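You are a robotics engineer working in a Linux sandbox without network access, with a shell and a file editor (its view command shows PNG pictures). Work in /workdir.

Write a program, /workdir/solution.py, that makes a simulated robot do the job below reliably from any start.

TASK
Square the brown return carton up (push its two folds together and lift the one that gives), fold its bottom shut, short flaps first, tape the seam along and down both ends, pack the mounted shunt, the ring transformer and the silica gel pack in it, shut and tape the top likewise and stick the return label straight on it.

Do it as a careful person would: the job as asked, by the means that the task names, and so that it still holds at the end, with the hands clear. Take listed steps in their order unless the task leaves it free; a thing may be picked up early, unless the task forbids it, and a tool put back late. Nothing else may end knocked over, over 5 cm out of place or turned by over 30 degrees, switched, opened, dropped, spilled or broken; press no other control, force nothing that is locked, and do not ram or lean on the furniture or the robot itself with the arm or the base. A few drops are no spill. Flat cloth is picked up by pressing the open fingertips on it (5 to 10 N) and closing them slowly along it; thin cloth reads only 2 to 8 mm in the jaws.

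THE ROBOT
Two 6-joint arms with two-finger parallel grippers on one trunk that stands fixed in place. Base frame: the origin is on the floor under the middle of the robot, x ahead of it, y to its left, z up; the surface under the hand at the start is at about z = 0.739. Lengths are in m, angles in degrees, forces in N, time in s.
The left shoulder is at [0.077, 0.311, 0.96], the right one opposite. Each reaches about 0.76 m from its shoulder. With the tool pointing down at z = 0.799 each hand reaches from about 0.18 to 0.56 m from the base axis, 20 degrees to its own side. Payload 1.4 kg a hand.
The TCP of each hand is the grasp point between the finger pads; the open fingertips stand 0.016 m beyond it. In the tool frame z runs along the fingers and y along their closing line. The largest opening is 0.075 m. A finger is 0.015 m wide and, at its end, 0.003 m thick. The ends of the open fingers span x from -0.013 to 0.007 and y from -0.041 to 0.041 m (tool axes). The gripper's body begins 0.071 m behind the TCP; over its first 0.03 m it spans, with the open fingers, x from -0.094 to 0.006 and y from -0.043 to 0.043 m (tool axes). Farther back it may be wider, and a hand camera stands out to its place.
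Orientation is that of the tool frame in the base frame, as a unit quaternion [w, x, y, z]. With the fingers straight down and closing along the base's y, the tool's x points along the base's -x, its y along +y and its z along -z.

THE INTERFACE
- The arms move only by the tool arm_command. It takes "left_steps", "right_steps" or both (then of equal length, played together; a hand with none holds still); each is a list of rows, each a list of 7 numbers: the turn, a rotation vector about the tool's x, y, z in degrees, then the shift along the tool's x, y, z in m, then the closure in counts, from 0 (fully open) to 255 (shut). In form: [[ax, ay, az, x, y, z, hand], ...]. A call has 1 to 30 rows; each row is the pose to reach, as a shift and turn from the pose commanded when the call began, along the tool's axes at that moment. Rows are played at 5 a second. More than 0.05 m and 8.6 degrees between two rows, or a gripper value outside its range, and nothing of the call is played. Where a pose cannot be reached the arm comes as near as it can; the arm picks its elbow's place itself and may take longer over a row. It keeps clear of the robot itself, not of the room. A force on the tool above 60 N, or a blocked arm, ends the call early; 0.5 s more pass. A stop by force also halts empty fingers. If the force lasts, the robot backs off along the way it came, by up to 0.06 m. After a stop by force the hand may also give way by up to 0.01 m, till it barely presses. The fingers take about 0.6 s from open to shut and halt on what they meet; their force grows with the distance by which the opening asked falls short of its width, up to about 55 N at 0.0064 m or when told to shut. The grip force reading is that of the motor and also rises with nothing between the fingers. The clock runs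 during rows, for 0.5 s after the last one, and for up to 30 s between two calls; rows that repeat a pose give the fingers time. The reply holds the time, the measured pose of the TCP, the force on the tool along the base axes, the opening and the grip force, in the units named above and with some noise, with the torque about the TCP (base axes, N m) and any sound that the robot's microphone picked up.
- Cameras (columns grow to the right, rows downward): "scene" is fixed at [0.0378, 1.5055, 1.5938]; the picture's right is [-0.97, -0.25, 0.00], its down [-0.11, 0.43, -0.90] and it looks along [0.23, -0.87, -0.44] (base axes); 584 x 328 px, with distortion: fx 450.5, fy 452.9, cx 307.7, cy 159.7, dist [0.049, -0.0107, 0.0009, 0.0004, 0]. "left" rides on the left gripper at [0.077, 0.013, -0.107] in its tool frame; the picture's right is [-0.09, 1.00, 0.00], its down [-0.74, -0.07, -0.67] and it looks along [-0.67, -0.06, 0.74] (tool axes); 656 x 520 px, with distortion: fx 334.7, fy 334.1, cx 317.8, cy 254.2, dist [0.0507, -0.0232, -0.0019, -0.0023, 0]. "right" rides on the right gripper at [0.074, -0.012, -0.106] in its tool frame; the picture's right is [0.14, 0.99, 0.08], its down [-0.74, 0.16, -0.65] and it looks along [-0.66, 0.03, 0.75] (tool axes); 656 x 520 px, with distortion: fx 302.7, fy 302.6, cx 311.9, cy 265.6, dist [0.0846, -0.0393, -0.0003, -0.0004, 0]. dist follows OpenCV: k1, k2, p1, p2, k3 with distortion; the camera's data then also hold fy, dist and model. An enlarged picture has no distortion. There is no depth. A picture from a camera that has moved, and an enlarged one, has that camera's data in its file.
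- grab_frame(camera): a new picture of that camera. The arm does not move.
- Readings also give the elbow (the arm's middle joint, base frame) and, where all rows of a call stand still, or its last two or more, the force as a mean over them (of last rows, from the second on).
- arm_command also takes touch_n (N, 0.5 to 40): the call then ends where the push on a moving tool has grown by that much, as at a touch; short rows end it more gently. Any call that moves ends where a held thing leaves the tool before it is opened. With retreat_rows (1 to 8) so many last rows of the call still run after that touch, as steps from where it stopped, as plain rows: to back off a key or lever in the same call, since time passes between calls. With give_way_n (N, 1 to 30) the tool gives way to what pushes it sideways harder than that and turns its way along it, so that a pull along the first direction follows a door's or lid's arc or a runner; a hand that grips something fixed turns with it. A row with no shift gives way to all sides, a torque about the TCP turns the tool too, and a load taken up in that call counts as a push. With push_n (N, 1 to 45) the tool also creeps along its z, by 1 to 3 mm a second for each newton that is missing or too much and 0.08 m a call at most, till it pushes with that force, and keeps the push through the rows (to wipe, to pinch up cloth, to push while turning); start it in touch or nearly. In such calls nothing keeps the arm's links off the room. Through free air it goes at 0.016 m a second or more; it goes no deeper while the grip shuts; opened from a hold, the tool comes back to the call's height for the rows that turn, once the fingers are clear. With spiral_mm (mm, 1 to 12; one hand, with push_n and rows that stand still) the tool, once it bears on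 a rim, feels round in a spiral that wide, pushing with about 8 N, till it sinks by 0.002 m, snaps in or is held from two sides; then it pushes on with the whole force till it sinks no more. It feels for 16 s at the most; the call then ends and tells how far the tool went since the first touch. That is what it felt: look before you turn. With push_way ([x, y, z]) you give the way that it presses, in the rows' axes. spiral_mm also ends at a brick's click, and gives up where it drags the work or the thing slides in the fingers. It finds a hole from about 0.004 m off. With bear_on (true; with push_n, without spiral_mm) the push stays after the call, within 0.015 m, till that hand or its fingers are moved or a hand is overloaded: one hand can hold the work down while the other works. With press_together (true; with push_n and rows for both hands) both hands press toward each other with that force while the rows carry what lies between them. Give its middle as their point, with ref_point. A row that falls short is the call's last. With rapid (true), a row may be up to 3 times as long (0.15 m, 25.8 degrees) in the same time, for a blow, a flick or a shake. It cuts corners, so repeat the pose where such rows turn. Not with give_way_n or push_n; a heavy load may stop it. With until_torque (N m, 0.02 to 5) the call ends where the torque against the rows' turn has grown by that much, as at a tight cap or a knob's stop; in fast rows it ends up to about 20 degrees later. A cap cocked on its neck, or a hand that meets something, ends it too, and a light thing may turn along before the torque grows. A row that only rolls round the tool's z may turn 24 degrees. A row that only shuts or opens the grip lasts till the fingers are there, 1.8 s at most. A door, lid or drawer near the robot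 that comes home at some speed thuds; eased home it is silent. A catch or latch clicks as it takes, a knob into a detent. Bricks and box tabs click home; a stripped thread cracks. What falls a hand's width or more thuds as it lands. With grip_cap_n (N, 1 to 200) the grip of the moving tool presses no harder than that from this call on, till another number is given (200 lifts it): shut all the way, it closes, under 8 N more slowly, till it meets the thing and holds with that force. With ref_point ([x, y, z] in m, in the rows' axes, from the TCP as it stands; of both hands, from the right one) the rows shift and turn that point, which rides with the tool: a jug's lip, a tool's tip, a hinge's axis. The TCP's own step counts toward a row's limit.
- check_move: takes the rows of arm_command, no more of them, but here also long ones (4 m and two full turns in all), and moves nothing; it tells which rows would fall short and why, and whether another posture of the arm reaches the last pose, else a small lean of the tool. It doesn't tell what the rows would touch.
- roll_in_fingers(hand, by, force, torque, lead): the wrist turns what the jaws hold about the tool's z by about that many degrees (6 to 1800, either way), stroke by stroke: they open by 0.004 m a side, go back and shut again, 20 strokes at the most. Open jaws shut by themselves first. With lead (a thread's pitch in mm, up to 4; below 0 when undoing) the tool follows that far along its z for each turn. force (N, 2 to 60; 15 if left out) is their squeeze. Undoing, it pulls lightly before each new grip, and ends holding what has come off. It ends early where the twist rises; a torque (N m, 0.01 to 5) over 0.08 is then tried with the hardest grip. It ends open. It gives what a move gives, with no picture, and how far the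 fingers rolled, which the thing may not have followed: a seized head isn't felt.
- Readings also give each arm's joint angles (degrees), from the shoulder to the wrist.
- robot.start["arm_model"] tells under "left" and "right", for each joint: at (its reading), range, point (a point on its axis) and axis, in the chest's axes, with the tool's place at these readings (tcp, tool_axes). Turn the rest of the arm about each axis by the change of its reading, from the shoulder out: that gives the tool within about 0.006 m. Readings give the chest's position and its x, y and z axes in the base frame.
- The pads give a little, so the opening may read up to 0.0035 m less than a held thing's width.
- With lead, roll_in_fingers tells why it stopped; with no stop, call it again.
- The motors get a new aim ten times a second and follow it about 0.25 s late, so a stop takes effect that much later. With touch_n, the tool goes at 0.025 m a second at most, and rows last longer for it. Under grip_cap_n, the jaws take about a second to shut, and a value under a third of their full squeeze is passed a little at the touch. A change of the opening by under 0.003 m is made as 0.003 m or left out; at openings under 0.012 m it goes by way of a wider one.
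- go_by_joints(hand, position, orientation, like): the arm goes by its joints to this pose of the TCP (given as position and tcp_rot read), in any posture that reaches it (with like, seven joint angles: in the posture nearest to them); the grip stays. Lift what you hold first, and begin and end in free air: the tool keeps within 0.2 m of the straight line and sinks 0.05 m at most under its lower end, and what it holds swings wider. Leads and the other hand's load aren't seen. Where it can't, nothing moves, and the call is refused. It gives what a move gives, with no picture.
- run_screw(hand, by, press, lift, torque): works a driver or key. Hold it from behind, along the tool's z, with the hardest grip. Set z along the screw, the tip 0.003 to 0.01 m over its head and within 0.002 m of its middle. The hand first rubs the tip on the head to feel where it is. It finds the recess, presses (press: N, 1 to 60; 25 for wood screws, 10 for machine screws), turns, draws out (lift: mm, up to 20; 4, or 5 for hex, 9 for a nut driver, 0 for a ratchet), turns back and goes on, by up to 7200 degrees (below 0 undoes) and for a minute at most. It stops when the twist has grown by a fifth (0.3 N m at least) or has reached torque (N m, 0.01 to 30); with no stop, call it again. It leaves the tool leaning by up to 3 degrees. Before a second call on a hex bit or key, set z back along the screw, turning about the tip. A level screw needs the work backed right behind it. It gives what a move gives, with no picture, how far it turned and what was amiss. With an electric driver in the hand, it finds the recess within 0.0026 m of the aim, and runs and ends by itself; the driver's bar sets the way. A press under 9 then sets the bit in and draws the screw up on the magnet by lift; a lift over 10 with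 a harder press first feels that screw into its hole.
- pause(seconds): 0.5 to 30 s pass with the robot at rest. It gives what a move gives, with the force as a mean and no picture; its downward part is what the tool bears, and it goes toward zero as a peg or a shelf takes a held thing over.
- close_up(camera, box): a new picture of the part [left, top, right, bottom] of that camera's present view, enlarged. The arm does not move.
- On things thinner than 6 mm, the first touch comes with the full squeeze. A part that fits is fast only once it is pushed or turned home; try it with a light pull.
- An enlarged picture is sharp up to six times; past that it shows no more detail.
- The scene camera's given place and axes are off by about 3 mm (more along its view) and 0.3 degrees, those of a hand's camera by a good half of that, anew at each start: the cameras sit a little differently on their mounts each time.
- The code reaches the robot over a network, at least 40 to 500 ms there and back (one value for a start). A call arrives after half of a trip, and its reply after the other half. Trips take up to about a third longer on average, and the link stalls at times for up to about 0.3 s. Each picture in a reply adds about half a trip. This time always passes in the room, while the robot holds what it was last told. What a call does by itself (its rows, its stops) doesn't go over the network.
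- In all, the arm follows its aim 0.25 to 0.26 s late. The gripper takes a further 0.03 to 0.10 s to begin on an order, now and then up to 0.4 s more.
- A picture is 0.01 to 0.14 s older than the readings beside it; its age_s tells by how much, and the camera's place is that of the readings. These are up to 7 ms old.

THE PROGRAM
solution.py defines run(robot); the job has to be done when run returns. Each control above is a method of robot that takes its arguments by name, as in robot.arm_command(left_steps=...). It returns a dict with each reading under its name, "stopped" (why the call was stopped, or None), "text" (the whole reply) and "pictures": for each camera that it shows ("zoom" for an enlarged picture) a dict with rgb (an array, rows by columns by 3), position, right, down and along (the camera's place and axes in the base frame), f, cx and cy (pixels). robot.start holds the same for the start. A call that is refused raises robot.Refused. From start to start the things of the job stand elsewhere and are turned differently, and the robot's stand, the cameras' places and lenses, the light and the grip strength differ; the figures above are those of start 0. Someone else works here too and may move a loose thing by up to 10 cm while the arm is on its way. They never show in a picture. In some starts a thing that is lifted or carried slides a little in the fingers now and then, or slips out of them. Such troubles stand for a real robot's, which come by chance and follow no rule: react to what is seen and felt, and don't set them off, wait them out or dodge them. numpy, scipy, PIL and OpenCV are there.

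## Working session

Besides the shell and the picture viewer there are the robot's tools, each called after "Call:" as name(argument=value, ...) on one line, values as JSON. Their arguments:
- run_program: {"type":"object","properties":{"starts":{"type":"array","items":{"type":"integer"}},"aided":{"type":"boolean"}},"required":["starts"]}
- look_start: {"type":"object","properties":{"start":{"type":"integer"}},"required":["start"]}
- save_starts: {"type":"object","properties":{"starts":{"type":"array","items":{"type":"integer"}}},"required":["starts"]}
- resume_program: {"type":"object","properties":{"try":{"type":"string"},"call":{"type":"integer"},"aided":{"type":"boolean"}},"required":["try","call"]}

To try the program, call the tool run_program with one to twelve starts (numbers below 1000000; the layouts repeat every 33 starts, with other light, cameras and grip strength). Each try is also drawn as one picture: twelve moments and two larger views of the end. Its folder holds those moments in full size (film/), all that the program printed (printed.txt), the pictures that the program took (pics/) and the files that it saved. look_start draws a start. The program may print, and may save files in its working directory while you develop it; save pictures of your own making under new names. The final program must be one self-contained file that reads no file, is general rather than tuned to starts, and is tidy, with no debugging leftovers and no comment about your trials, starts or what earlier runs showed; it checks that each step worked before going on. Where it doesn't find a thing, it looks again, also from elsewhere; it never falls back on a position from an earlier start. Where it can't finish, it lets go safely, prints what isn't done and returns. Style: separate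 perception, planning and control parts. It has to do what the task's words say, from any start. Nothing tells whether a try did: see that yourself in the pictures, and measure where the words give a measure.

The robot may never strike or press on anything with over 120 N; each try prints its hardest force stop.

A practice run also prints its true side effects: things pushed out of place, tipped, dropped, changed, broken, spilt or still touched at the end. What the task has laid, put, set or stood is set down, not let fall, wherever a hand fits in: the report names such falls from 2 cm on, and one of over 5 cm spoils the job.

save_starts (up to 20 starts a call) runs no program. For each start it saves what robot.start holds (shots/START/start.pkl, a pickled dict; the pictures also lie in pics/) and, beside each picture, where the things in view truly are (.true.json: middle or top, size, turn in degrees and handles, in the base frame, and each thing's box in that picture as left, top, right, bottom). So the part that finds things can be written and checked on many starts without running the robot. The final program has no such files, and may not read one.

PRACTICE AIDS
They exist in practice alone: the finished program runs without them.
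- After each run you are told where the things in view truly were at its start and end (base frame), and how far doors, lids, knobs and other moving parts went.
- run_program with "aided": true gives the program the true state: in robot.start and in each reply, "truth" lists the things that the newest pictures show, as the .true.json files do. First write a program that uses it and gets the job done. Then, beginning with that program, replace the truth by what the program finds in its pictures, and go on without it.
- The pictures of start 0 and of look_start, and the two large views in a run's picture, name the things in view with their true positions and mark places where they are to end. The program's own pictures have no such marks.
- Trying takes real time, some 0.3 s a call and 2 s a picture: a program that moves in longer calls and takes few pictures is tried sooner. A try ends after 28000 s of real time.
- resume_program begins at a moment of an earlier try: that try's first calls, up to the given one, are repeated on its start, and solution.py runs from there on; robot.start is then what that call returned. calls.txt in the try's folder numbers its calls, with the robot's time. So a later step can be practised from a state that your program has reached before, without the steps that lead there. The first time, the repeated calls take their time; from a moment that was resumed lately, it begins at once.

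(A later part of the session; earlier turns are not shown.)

```bash
cd /workdir && ls runs | tail -15 && wc -l src/*.py
```

```text
080_start218
080_start219
081_start20
082_start218
082_start235
082_start237
082_start246
082_start253
082_start254
082_start255
082_start256
082_start258
082_start260
082_start261
082_start262
   189 src/a_geometry.py
   283 src/b_models.py
   256 src/c_vision.py
   333 src/d_finding.py
   143 src/e_planning.py
   631 src/f_plans.py
   257 src/g_control.py
   219 src/h_workcell.py
   168 src/i_handling.py
   394 src/j_carton.py
   144 src/k_job.py
  3017 total
```

```bash
cd /workdir && for s in 218 237 253 260 262; do echo "=== $s"; cat runs/082_start$s/printed.txt | head -40; ls runs/082_start$s | grep -v view_ | grep -v snap_ | tr '\n' ' '; done; cat dev/lg.py
```

```text
=== 218
Trouble while trying to pack the mounted shunt: a move was stopped: stopped in row 4 (left hand): the held thing left the tool; the commanded pose is now the measured one.
DONE
real 2508 cpu 138
1.ckpt 10.ckpt 11.ckpt 12.ckpt 13.ckpt 14.ckpt 2.ckpt 3.ckpt 4.ckpt 5.ckpt 6.ckpt 7.ckpt 8.ckpt 9.ckpt calls.txt ckpts.txt film film.png log.pkl log.txt pics printed.txt solution.py === 237
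Trouble while trying to stick the label on: the label is not on the carton.
Trouble while trying to stick the label on: a move was stopped: stopped in row 24 (right hand): the held thing left the tool; the commanded pose is now the measured one.
Trouble while trying to stick the label on: the return label was not found.
Trouble while trying to stick the label on: the return label was not found.
Trouble while trying to stick the label on: the return label was not found.
Trouble while trying to stick the label on: the return label was not found.
Trouble while trying to stick the label on: the return label was not found.
Trouble while trying to stick the label on: the return label was not found.
FAILED 12 stick the label on
DONE
real 3197 cpu 257
1.ckpt 10.ckpt 11.ckpt 12.ckpt 13.ckpt 14.ckpt 2.ckpt 3.ckpt 4.ckpt 5.ckpt 6.ckpt 7.ckpt 8.ckpt 9.ckpt calls.txt ckpts.txt film film.png log.pkl log.txt pics printed.txt solution.py === 253
Trouble while trying to pack the mounted shunt: the carton has moved.
Trouble while trying to pack the mounted shunt: a move was stopped: stopped in row 11 (left hand): the held thing left the tool; the commanded pose is now the measured one.
Trouble while trying to pack the mounted shunt: the fingers missed the flap.
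Trouble while trying to pack the mounted shunt: the fingers missed the flap.
Trouble while trying to pack the mounted shunt: the fingers missed the flap.
Trouble while trying to pack the mounted shunt: the fingers missed the flap.
Trouble while trying to pack the mounted shunt: the fingers missed the flap.
Trouble while trying to pack the mounted shunt: the fingers missed the flap.
FAILED 6 pack the mounted shunt
Trouble while trying to pack the ring transformer: the carton has moved.
Trouble while trying to pack the ring transformer: the fingers missed the flap.
Trouble while trying to pack the ring transformer: the fingers missed the flap.
Trouble while trying to pack the ring transformer: the fingers missed the flap.
Trouble while trying to pack the ring transformer: the fingers missed the flap.
Trouble while trying to pack the ring transformer: the fingers missed the flap.
Trouble while trying to pack the ring transformer: the fingers missed the flap.
Trouble while trying to pack the ring transformer: the fingers missed the flap.
FAILED 7 pack the ring transformer
Trouble while trying to pack the silica gel pack: the carton has moved.
Trouble while trying to pack the silica gel pack: the fingers missed the flap.
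Trouble while trying to pack the silica gel pack: the fingers missed the flap.
Trouble while trying to pack the silica gel pack: the right arm fell short.
Trouble while trying to pack the silica gel pack: the right camera cannot get a view.
Trouble while trying to pack the silica gel pack: the right camera cannot get a view.
Trouble while trying to pack the silica gel pack: the right camera cannot get a view.
Trouble while trying to pack the silica gel pack: the right camera cannot get a view.
FAILED 8 pack the silica gel pack
Trouble while trying to fold the short top flaps: the carton has moved.
Trouble while trying to fold the short top flaps: the right camera cannot get a view.
Trouble while trying to fold the short top flaps: the right camera cannot get a view.
Trouble while trying to fold the short top flaps: the right camera cannot get a view.
Trouble while trying to fold the short top flaps: the right camera cannot get a view.
Trouble while trying to fold the short top flaps: the right camera cannot get a view.
Trouble while trying to fold the short top flaps: the right camera cannot get a view.
Trouble while trying to fold the short top flaps: the right camera cannot get a view.
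FAILED 9 fold the short top flaps
real 2083 cpu 112
1.ckpt 2.ckpt 3.ckpt 4.ckpt 5.ckpt 6.ckpt 7.ckpt 8.ckpt 9.ckpt calls.txt ckpts.txt film film.png log.pkl log.txt pics printed.txt solution.py === 260
Trouble while trying to pack the mounted shunt: a move was stopped: stopped in row 10 (left hand): the held thing left the tool; the commanded pose is now the measured one.
Trouble while trying to pack the ring transformer: a move was stopped: stopped in row 8 (left hand): the held thing left the tool; the commanded pose is now the measured one.
Trouble while trying to pack the silica gel pack: a move was stopped: stopped in row 8 (left hand): the held thing left the tool; the commanded pose is now the measured one.
DONE
real 2986 cpu 142
1.ckpt 10.ckpt 11.ckpt 12.ckpt 13.ckpt 14.ckpt 2.ckpt 3.ckpt 4.ckpt 5.ckpt 6.ckpt 7.ckpt 8.ckpt 9.ckpt calls.txt ckpts.txt film film.png log.pkl log.txt pics printed.txt solution.py === 262
Trouble while trying to find the things: the silica gel pack was not found.
Trouble while trying to pack the ring transformer: no arm can reach the ring transformer.
Trouble while trying to pack the ring transformer: no arm can reach the ring transformer.
Trouble while trying to pack the ring transformer: no arm can reach the ring transformer.
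Trouble while trying to pack the ring transformer: no arm can reach the ring transformer.
Trouble while trying to pack the ring transformer: no arm can reach the ring transformer.
Trouble while trying to pack the ring transformer: no arm can reach the ring transformer.
Trouble while trying to pack the ring transformer: no arm can reach the ring transformer.
Trouble while trying to pack the ring transformer: no arm can reach the ring transformer.
FAILED 7 pack the ring transformer
DONE
real 3245 cpu 215
1.ckpt 10.ckpt 11.ckpt 12.ckpt 13.ckpt 14.ckpt 2.ckpt 3.ckpt 4.ckpt 5.ckpt 6.ckpt 7.ckpt 8.ckpt 9.ckpt calls.txt ckpts.txt film film.png log.pkl log.txt pics printed.txt solution.py # lg.py start step [maxlines]: condensed log of one step
import sys,glob,re
def show(n,k,mx=40):
    L=open(sorted(glob.glob('/workdir/runs/*_start%s'%n))[-1]+'/log.txt').read().split('\n'); on=False; out=[]
    for l in L:
        if '=====' in l: on=int(l.split()[3])==k; continue
        if not on or not l: continue
        w=l.split(None,2); t=re.sub(r'\s+',' ',w[2]).replace('[ ','[')
        if t.startswith('push'):
            m=re.match(r'push (\w)\w+ (\S+) r (\S+) F (\S+) \[(\S+) (\S+)',t); s='%s/r%s/F%.0f/d%d,%d'%(m[2],m[3],float(m[4]),float(m[5]),float(m[6]))
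            if ' push' in out[-1]: out[-1]+=' '+s
            else: out.append(w[0]+' push'+m[1]+' '+s)
        elif t.startswith('FIT') and not ('-f' in sys.argv): pass
        elif t.startswith(('SNAP','>bend')) and not ('-s' in sys.argv): pass
        else: out.append(w[0]+' '+t[:130])
    print('--',n,k); print('\n'.join(out[:mx]))
for a in sys.argv[1:]:
    if a[0]!='-': p=a.split(':'); show(p[0],*map(int,p[1:]))
```

```bash
cd /workdir && cat src/g_control.py src/h_workcell.py
```

```text
# ======================================================================== control: soft arms in true coordinates

JOINT_BIAS = np.array([0, .1, .14, 0, 0, 0])
SHUT = 255


def friction_band(q):
    """Degrees by which each joint trails its command; friction grows with the weight that a joint bears."""
    reach = 0.26 * (sind(q[1]) + cosd(q[1] + q[2] - 104)) + 0.1 * sind(q[1] + q[2] + q[3])
    return np.array([.34, .55 + 1.4 * abs(reach), .74, .5 + .7 * abs(sind(q[1] + q[2] + q[3])), .68, .6])


def closure(opening):
    return int(np.clip(round(255 * (1 - opening / FULL_OPENING)), 0, 255))


class Arm:
    """One arm's state: its readings, the pose it was told, and the true pose and force that this aims at."""

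    def __init__(self, hand, model, reply):
        self.hand, self.model = hand, model
        self.read(reply)
        self.told, self.aim, self.grip = read_pose(reply, hand), self.q, closure(self.opening)
        self.force, self.spring, self.shortfalls = np.zeros(3), np.zeros(6), []
        self.bearing, self.adrift, self.idle, self.squeeze = False, True, True, 200
        self.carry()

    def carry(self, balls=np.zeros((0, 4)), weight=0.0, middle=np.zeros(3), point=np.zeros(3)):
        """Note what the hand holds: its shape, weight and middle, and the point that it works with (tool frame)."""
        self.load_balls, self.weight, self.middle, self.point = balls, weight, middle, point

    def halt(self, told):
        """A stop of either arm takes the tension out of both."""
        self.told, self.aim, self.force, self.spring, self.adrift = told, self.q, np.zeros(3), np.zeros(6), True

    def read(self, reply):
        self.reading, self.opening = read_pose(reply, self.hand), reply[self.hand + '_grip_width']
        self.q = inverse(self.hand, self.reading.p, self.reading.R)

    @property
    def pose(self):
        return self.model.tool(self.q)

    @property
    def goal(self):
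        return self.model.tool(self.aim)

    def told_joints(self):
        return inverse(self.hand, self.told.p, self.told.R)

    def tool_balls(self):
        return np.vstack([gripper_balls(self.opening), self.load_balls])

    def balls(self):
        centres, radii = arm_balls(self.model, self.q[None], self.tool_balls())
        return centres[0], radii

    def keep_out(self):
        """Balls round the arm where it is and where it was told to be: the robot keeps the other arm off these."""
        centres, radii = self.balls()
        told, told_radii = arm_balls(self.model.as_read(), self.told_joints(), np.zeros((0, 4)))
        return np.vstack([centres, told]), np.concatenate([radii, told_radii])

    def twist(self, q, force, point):
        """How far the joints' springs are wound up by a force at a point of the tool."""
        p, R, points, axes = self.model.chain(q)
        torque = (np.cross((p + R @ point)[..., None, :] - points, force[..., None, :]) * axes).sum(-1)
        return np.degrees(torque / JOINT_STIFFNESS)

    def sample(self, steps, counts):
        """Joint angles, closures and forces of the rows that lead through these steps."""
        poses, grips, forces, pose, grip, force = [], [], [], self.goal, self.grip, self.force
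        for step, count in zip(steps, counts):
            grip = grip if step.grip is None else step.grip
            new_force = force if step.force is None else np.asarray(step.force, float)
            for share in np.arange(1, count + 1) / count:
                poses.append(pose.towards(step.pose, share))
                grips.append(grip)
                forces.append(force + share * (new_force - force))
            pose, force = step.pose, new_force
        q = self.model.joints(poses)
        if np.any((q < JOINT_LOW - 3) | (q > JOINT_HIGH + 3)):
            raise Failure('a pose is out of the %s arm\'s reach' % self.hand)
        return q, grips, np.array(forces)

    def lead(self, q, forces):
        """Joint angles to ask for, so that the arm gets to q against its friction and exerts these forces."""
        springs = self.twist(q, forces, self.point) + self.twist(q, self.weight * Z, self.middle)
        at = self.aim if self.bearing else self.q
        slack = np.clip(self.told_joints() - self.spring - at + JOINT_BIAS, -friction_band(at), friction_band(at))
        asked = []
        for target in q:
            moves = np.abs(target - at) > 0.12
            slack = np.where(moves, friction_band(target) * np.sign(target - at), 0.75 * slack)
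            at = np.where(moves, target, at)
            asked.append(at + slack - JOINT_BIAS)
        return np.clip(asked + springs, JOINT_LOW + 1, JOINT_HIGH - 1), springs


class Control:
    """Moves the arms and takes pictures."""

    def __init__(self, robot):
        self.robot, self.calibration = robot, Calibration(robot.start)
        self.arms = {h: Arm(h, self.calibration.arms[h], robot.start) for h in HANDS}
        self.hues, self.sounds = {}, ''

    def __getitem__(self, hand):
        return self.arms[hand]

    def _take(self, reply):
        for arm in self.arms.values():
            arm.read(reply)
        self.sounds += str(reply.get('heard', ''))
        return reply

    def _rows(self, asked, grips):
        """Tool poses for these joint angles, with more rows put in where a step would be too long."""
        rows, last = {h: [] for h in asked}, {h: self[h].told for h in asked}
        poses = {h: [Pose(p, R) for p, R in zip(*forward(h, q)[:2])] for h, q in asked.items()}
        for k in range(len(next(iter(asked.values())))):
            parts = 1 + int(max(max(norm(poses[h][k].p - last[h].p) / 0.048, last[h].angle_to(poses[h][k]) / 8.3)
                                for h in asked))
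            for h in asked:
                rows[h] += [(last[h].towards(poses[h][k], (j + 1) / parts), grips[h][k], k) for j in range(parts)]
                last[h] = poses[h][k]
        return rows

    def _play(self, plans, hold=1):
        """Play rows of (joint angles, closures, forces) for one or both hands."""
        asked, springs, grips = {}, {}, {}
        for h, (q, grip, force) in plans.items():
            asked[h], springs[h] = self[h].lead(q, force)
            grips[h] = grip
        rows = {h: r + r[-1:] * hold for h, r in self._rows(asked, grips).items()}
        for first in range(0, len(next(iter(rows.values()))), 30):
            part = {h: r[first:first + 30] for h, r in rows.items()}
            steps = {h + '_steps': [[*map(float, turn_vector(self[h].told.R.T @ pose.R)),
                                     *map(float, self[h].told.local(pose.p)), int(grip)] for pose, grip, _ in r]
                     for h, r in part.items()}
            before = {h: arm.reading for h, arm in self.arms.items()}
            reply = self._take(self.robot.arm_command(**steps))
            short = re.search(r'(\w+) hand out of reach\D*(\d+)', reply['text'])
            for h, r in part.items():
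                arm, last = self[h], r[int(short.group(2)) - 1 if short else -1]
                arm.told, arm.grip, k = self._stop_place(arm, r, reply) if reply['stopped'] else last
                arm.aim, arm.force, arm.spring = plans[h][0][k], plans[h][2][k], springs[h][k]
            if reply['stopped']:
                for h, arm in self.arms.items():
                    arm.halt(arm.told if h in part else before[h])
                raise Failure('a move was stopped: ' + reply['stopped'])
            if short:
                arm = self[short.group(1)]
                arm.adrift, arm.shortfalls = True, arm.shortfalls + [arm.aim]
                raise Failure('the %s arm fell short' % arm.hand)

    @staticmethod
    def _stop_place(arm, rows, reply):
        """After a stop the robot keeps the point of the rows' line that is nearest to where the tool is."""
        found = re.search(r'row (\d+)', reply['stopped'])
        played = rows[:int(found.group(1))] if found else rows
        if 'the measured one' in reply['stopped']:
            return (read_pose(reply, arm.hand), *played[-1][1:])
        at, options = read_pose(reply, arm.hand).p, []
        for before, (pose, grip, k) in zip([arm.told] + [row[0] for row in played], played):
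            line = pose.p - before.p
            share = np.clip((at - before.p) @ line / (line @ line + 1e-12), 0, 1)
            options.append((before.towards(pose, share), grip, k))
        return min(options[::-1], key=lambda option: norm(option[0].p - at))

    def move(self, ways, pace=0.015, hold=1):
        """Move in straight lines, `pace` metres a row. `ways` gives each hand equally many poses or steps."""
        ways = {h: [s if isinstance(s, Step) else Step(s) for s in way] for h, way in ways.items()}
        counts = []
        for h, way in ways.items():
            poses = [self[h].goal] + [s.pose for s in way]
            forces = list(itertools.accumulate([s.force for s in way], lambda a, b: a if b is None else b,
                                               initial=self[h].force))
            counts.append([max(norm(b.p - a.p) / pace, a.angle_to(b) / min(6, 300 * pace),
                               norm(np.subtract(g, f)) / 2, 1)
                           for a, b, f, g in zip(poses, poses[1:], forces, forces[1:])])
        counts = np.ceil(np.max(counts, 0) - 1e-6).astype(int)
        self._play({h: self[h].sample(way, counts) for h, way in ways.items()}, hold)

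    def go(self, hand, *way, **options):
        self.move({hand: way}, **options)

    def settle(self, hand, pose=None, within=0.0015, tries=3):
        """Go to a pose in free air and correct what is left."""
        pose = pose or self[hand].goal
        for _ in range(tries):
            if norm(self[hand].pose.p - pose.p) < within and norm(self[hand].goal.p - pose.p) < within:
                break
            self.go(hand, pose, pace=0.006)

    def weigh(self, hand):
        """Correct the weight of what a hand has lifted by how far the arm sags."""
        arm = self[hand]
        per_newton = arm.model.tool(arm.q + arm.twist(arm.q, Z, arm.middle)).p[2] - arm.pose.p[2]
        sag = arm.goal.p[2] - arm.pose.p[2]
        if sag > 0.005:
            arm.weight += min(sag / per_newton, 8)
            self.go(hand, arm.goal)

    def follow(self, hand, way):
        """Go along a way given by joint angles."""
        rows = []
        for a, b in zip(way, way[1:]):
            line = forward(hand, np.linspace(a, b, 9))
            length = norm(np.diff(line[0], axis=0)).sum()
            count = int(max(length / 0.036, norm(b - a) / 7.5)) + 1
            rows += list(np.linspace(a, b, count + 1)[1:])
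        before = rows[-2] if len(rows) > 1 else way[0]
        rows[-1:] = [before + share * (rows[-1] - before) for share in (0.55, 0.87, 1)]
        arm = self[hand]
        arm.bearing = False
        self.anchor(hand)
        self._play({hand: (np.array(rows), [arm.grip] * len(rows), np.tile(arm.force, (len(rows), 1)))})
        arm.adrift |= norm(arm.pose.p - arm.goal.p) > 0.015
        self.anchor(hand)

    def anchor(self, hand):
        """Make the commanded pose exactly known again, in free air. Where the robot refuses, it is left for later."""
        arm = self[hand]
        if arm.adrift:
            x, y, z, w = (float(c) for c in Rotation.from_matrix(arm.told.R).as_quat())
            with contextlib.suppress(self.robot.Refused):
                self._take(self.robot.go_by_joints(hand=hand, position=arm.told.p.tolist(), orientation=[w, x, y, z]))
                arm.adrift = False

    def grip(self, hand, value, squeeze=200):
        """Set the closure, and the most newtons that the fingers may press with. Gives their opening."""
        arm = self[hand]
        if (value, squeeze) != (arm.grip, arm.squeeze):
            options = {} if squeeze == arm.squeeze else {'grip_cap_n': squeeze}
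            arm.grip, arm.squeeze = value, squeeze
            reply = self._take(self.robot.arm_command(**{hand + '_steps': [[0.0] * 6 + [int(value)]] * 3}, **options))
            if 'out of reach' in reply['text']:
                arm.halt(read_pose(reply, hand))
        return arm.opening

    def pause(self, seconds=0.5):
        self._take(self.robot.pause(seconds=seconds))

    def look(self, hand):
        """A new picture from a hand's camera, with the robot's own parts marked as hidden."""
        arm, picture = self[hand], self.robot.grab_frame(camera=hand)['pictures'][hand]
        tool = camera_pose(picture) * arm.model.mount.inverse()
        joints = inverse(hand, tool.p, tool.R)
        view = View(hand, picture, self.calibration.camera(hand, joints), joints)
        for hull in gripper_hulls(arm.opening):
            view.hide(arm.model.tool(joints)(hull))
        view.hide_balls(*self[OTHER[hand]].balls())
        view.balance(*self.hues.get(hand, ()))
        return view


# ======================================================================== control: getting about and looking round

UNSEEN = (Boxes.between([.2, -1, 0], [1.2, 1, .8]) + Boxes.between([.68, -1, 0], [1.2, 1, 1.03])
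          + Boxes.between([.15, -1, 0], [1.2, -.5, 2]))
REST = np.array([-17.0, -3, 95, 84, 90, -17])


class Workcell:
    """The robot, with what it knows of the things around it."""

    def __init__(self, robot):
        self.bot, self.things, self.carton, self.packed = Control(robot), {}, None, {}
        self.table, self.fixed, self.doubts = 0.74, UNSEEN, []
        self.desk = self.half_width = self.spot = self.lying_spot = None
        self.rng = np.random.default_rng(1)

    def lay_out(self, desk, half_width, leaflet):
        """Note the table, what stands beside and on it, and the spots where the carton is worked on."""
        self.desk, self.half_width = desk, half_width
        sides = Boxes.between([-.2, -2, -1], [1, -half_width - .01, 2]) + Boxes.between([.3, half_width, -1], [1, 2, 2])
        self.fixed = sides.at(desk) + LEAFLET.at(leaflet)
        edge = desk.p @ desk.R[:, 0] / desk.R[0, 0]
        self.spot, self.lying_spot = (np.array([x + max(0, edge - 0.33), 0, self.table]) for x in (0.43, 0.47))

    def table_box(self):
        return Boxes.between([-1, -2, 0], [2, 2, self.table])

    def off_table(self):
        before, beside = Boxes.between([-1, -2, -1], [0, 2, 1]), Boxes.between([-1, self.half_width, -1], [1, 2, 1])
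        return (before + beside).at(self.desk)

    def contents(self):
        return sum(self.packed.values(), Boxes()).at(self.carton.pose)

    def room(self, *ignore):
        parts = {name: thing.boxes() for name, thing in self.things.items() if thing.grip is None}
        parts.update(table=self.table_box(), carton=self.carton.panels if self.carton else Boxes())
        return sum((boxes for name, boxes in parts.items() if name not in ignore), self.fixed)

    def space(self, hand, alone=False):
        arm = self.bot[hand]
        return Space(arm.model, arm.tool_balls(), self.room(), None if alone else self.bot[OTHER[hand]].keep_out())

    def travel(self, hand, pose):
        goal = self.bot[hand].model.joints([pose])[0]
        if joint_margin(goal) < -6:
            raise Failure('a pose is out of the %s arm\'s reach' % hand)
        self.take_posture(hand, goal)

    def take_posture(self, hand, goal):
        """Go to these joint angles by a free way. The other arm makes room if it is idle."""
        arm, other = self.bot[hand], self.bot[OTHER[hand]]
        arm.idle = False
        line = arm_balls(arm.model, np.linspace(arm.q, goal, 12)[2:], arm.tool_balls())
        if other.idle and ball_gaps(line, other.balls()).min() < 0.06:
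            self.rest(other.hand)
        self.bot.follow(hand, self.space(hand).find_way(arm.q, goal, 0.04 if arm.weight else 0.025))

    def rest(self, *hands):
        for hand in hands:
            if norm(self.bot[hand].aim - REST) > 2:
                self.take_posture(hand, REST)
            self.bot[hand].idle = True

    def outlooks(self, hand, target, distances, lowest, tilts):
        """Joint angles at which this hand's camera has a free view of a point, its lines of sight and their tilts."""
        model, other = self.bot[hand].model, self.bot[OTHER[hand]]
        limits = np.transpose([(0, 360), (lowest, 90), distances, (0, 360), tilts])
        around, up, far, spin, tilt = self.rng.uniform(*limits, (5000, 5)).T
        toward = rot(Z, around) @ rot(Y, -up)
        lines = far[:, None] * toward[..., 0]
        cameras = Pose(target + lines, toward @ frame(-X, x=Y) @ rot(Z, spin) @ rot(X, -tilt))
        q = model.joints(cameras * model.mount.inverse())
        good = np.flatnonzero(joint_margin(q) > 6)
        good = good[self.space(hand, alone=other.idle).clearance(q[good]) > 0.04]
        if self.carton and norm((target - self.carton.middle)[:2]) > 0.15:
            on_the_way = target + np.linspace(0.2 * lines[good], lines[good], 12)
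            good = good[self.carton.panels.distance(on_the_way).min(0) > 0.04]
        if not len(good):
            raise Failure('the %s camera cannot get a view' % hand)
        return q[good], lines[good], tilt[good]

    def watch(self, hand, target, distance, way=Z):
        """A picture of a point, taken as nearly as is handy from this distance and direction."""
        arm = self.bot[hand]
        q, lines, tilt = self.outlooks(hand, target, (0.85 * distance, 1.3 * distance), 25, (14, 25))
        fitness = unit(lines) @ unit(way) - np.abs(norm(lines) - distance) + tilt / 150 - norm(q - arm.q) / 1500
        self.take_posture(hand, q[fitness.argmax()])
        arm.idle = True
        return self.bot.look(hand)

    def find_flat(self):
        """Look for the flat carton, from one side after the other."""
        near = np.array([0.45, 0.03, self.table])
        for hand, way in itertools.product(HANDS, (Z, Z - 0.5 * X, Z + 0.5 * Y)):
            self.rest(OTHER[hand])
            view = self.watch(hand, near, 0.47, way)
            pose = find_flat_carton(view, self.table, near)
            if pose is not None:
                self.carton = Carton(pose)
                return
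            card = view.on_plane(np.argwhere(view.card * view.free > 0.8)[::9, ::-1], self.table)
            card = card[norm(card - near) < 0.35]
            near = np.median(card, 0) if len(card) > 200 else near
        raise Failure('the carton was not found')

    def calibrate(self, count=7):
        """Find the arms' and cameras' errors from pictures of the flat carton in many postures, and give those."""
        calibration, views = self.bot.calibration, []
        calibration.sightings = []
        for hand in HANDS:
            self.rest(OTHER[hand])
            views.append(self.watch(hand, self.carton.middle, 0.47))
            self.bot.hues[hand] = views[-1].grey, views[-1].tint
            postures = self.outlooks(hand, self.carton.middle, (0.3, 0.4), 35, (12, 18))[0]
            for q in varied_postures(postures, self.bot[hand].q, count, 4):
                self.take_posture(hand, q)
                views.append(self.bot.look(hand))
                if calibration.sight(views[-1], self.carton.pose):
                    self.carton = Carton(calibration.solve(self.carton.pose))
                if calibration.count(hand) == count:
                    break
            if calibration.count(hand) < count - 1:
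                raise Failure('the pictures of the flat carton disagree')
        self.table = self.carton.pose.p[2] - CARD / 2
        for view in views:
            view.pose = calibration.camera(view.camera, view.joints)
        return views

    def survey(self):
        """Find the carton, the robot's own errors, the table and all loose things."""
        for hand in HANDS:
            self.bot.anchor(hand)
            self.bot.grip(hand, SHUT)
        self.things, self.carton, self.bot.hues, self.fixed = {}, None, {}, UNSEEN
        self.find_flat()
        views = self.calibrate()
        for hand in ('right', 'left'):
            views += [self.watch(hand, self.carton.middle * [0, 1, 1] + [x, y * SIDE[hand], 0], 0.42)
                      for x, y in ((0.58, 0.3), (0.46, 0.45))]
            self.rest(hand)
        desk, half_width = find_table(views, np.array([*self.carton.middle[:2], self.table]))
        self.lay_out(desk, half_width, find_leaflet(views, desk))
        for name in (GUN, LABEL) + GOODS:
            self.things[name] = self.search(name, views)

    def search(self, name, views=()):
        """Find a thing on its side of the table, with more pictures from elsewhere as long as it doesn't show."""
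        hand, views = BUILDS[name].hand, list(views)
        middle, taken = self.desk([0.25, 0.33 * SIDE[hand], 0]), self.room(name, 'table')
        for x, y in ((0, 0), (0.18, -0.2), (0.15, 0.12), (-0.1, 0.12), (-0.1, -0.2), (0.1, -0.1), (0, 0)):
            sighting = find_thing(name, views, self.table, middle, 0.36, taken)
            near = sighting.pose.p if sighting else middle + [x, y * SIDE[hand], 0]
            views.append(self.watch(hand, near, 0.3 if sighting else 0.38))
            sighting = find_thing(name, views[-1:], self.table, near, 0.03 if sighting else 0.25, taken)
            if sighting:
                return Thing(name, sighting.pose, sighting.scale)
        raise Failure('the %s was not found' % name)

    def see(self, thing):
        """Find a thing anew."""
        view = self.watch(thing.hand, thing.pose.p, 0.32)
        sighting = find_thing(thing.name, [view], self.table, thing.pose.p, 0.14, self.room(thing.name, 'table'))
        thing.pose, thing.lost = (sighting or self.search(thing.name)).pose, False

    def glance(self, thing):
        """Tell from where the hand is whether a thing still lies in its place, and note that more exactly."""
        sighting = confirm_thing(thing, self.bot.look(thing.hand))
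        if sighting is None or norm(sighting.pose.p - thing.pose.p) > 0.02 or sighting.pose.angle_to(thing.pose) > 15:
            return False
        thing.pose = sighting.pose
        return True

    def find_inside(self, thing):
        """Tell whether a thing shows on the floor of the open carton, and note where."""
        floor, looks = carton_floor(self), PACKED_SHUNT if thing.name == SHUNT else thing.name
        for x, y in (SLOTS[thing.name], (-0.04, 0), (0.04, 0)):
            view = self.watch(thing.hand, floor([x, y, 0.02]), 0.38, floor.R @ [-x, -y, 0.25])
            sighting = find_thing(looks, [view], floor.p[2], floor.p, 0.1)
            if sighting:
                thing.pose = sighting.pose
                return True
        return False

    def within_walls(self, thing):
        return np.all(np.abs(carton_floor(self).local(thing.pose.p)[:2]) < [LENGTH / 2, WIDTH / 2])

    def note_packed(self, thing):
        self.packed[thing.name] = self.things.pop(thing.name).boxes().at(self.carton.pose.inverse())

    def carton_view(self, hand):
        target = np.array([*self.carton.middle[:2], self.carton.panels.corners()[..., 2].max() - 0.05])
        return self.watch(hand, target, 0.42, [-0.25, 0.65 * SIDE[hand], 0.72])

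    def see_carton(self):
        """Fit the carton's state to new pictures, and give those. It may have slid, or be as one of `doubts`."""
        for k in range(3):
            views, guesses = [self.carton_view(hand) for hand in HANDS], [self.carton] + self.doubts
            may_topple = k > 0 and self.carton.upper_end is not None and not self.packed
            carton, share = locate_carton(views, guesses + self.carton.toppled(self.table) * may_topple)
            if share > 0.45 and norm((carton.middle - self.carton.middle)[:2]) < 0.09:
                self.carton, self.doubts = carton, []
                return views
            guesses = [guess.moved(guess.slide(carton.middle, 0.0)) for guess in guesses]
            self.carton, *self.doubts = [carton] * int(share > 0.45) + guesses
        raise Failure('the carton was not found')

    def expect(self, carton):
        """Look at the carton after work that should have left it in this state."""
        self.carton, self.doubts = carton, [self.carton] + [doubt for doubt in self.doubts if doubt is not carton]
        return self.see_carton()

    def check_carton(self, hand):
        """Make sure from where a hand is that the carton is still in its place."""
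        carton, fit = fit_carton([self.bot.look(hand)], self.carton, 0.008, 2.0, 3.0)
        if fit.count > 30 and (fit.share < 0.3 or norm(carton.middle - self.carton.middle) > 0.018):
            raise Failure('the carton has moved')
```

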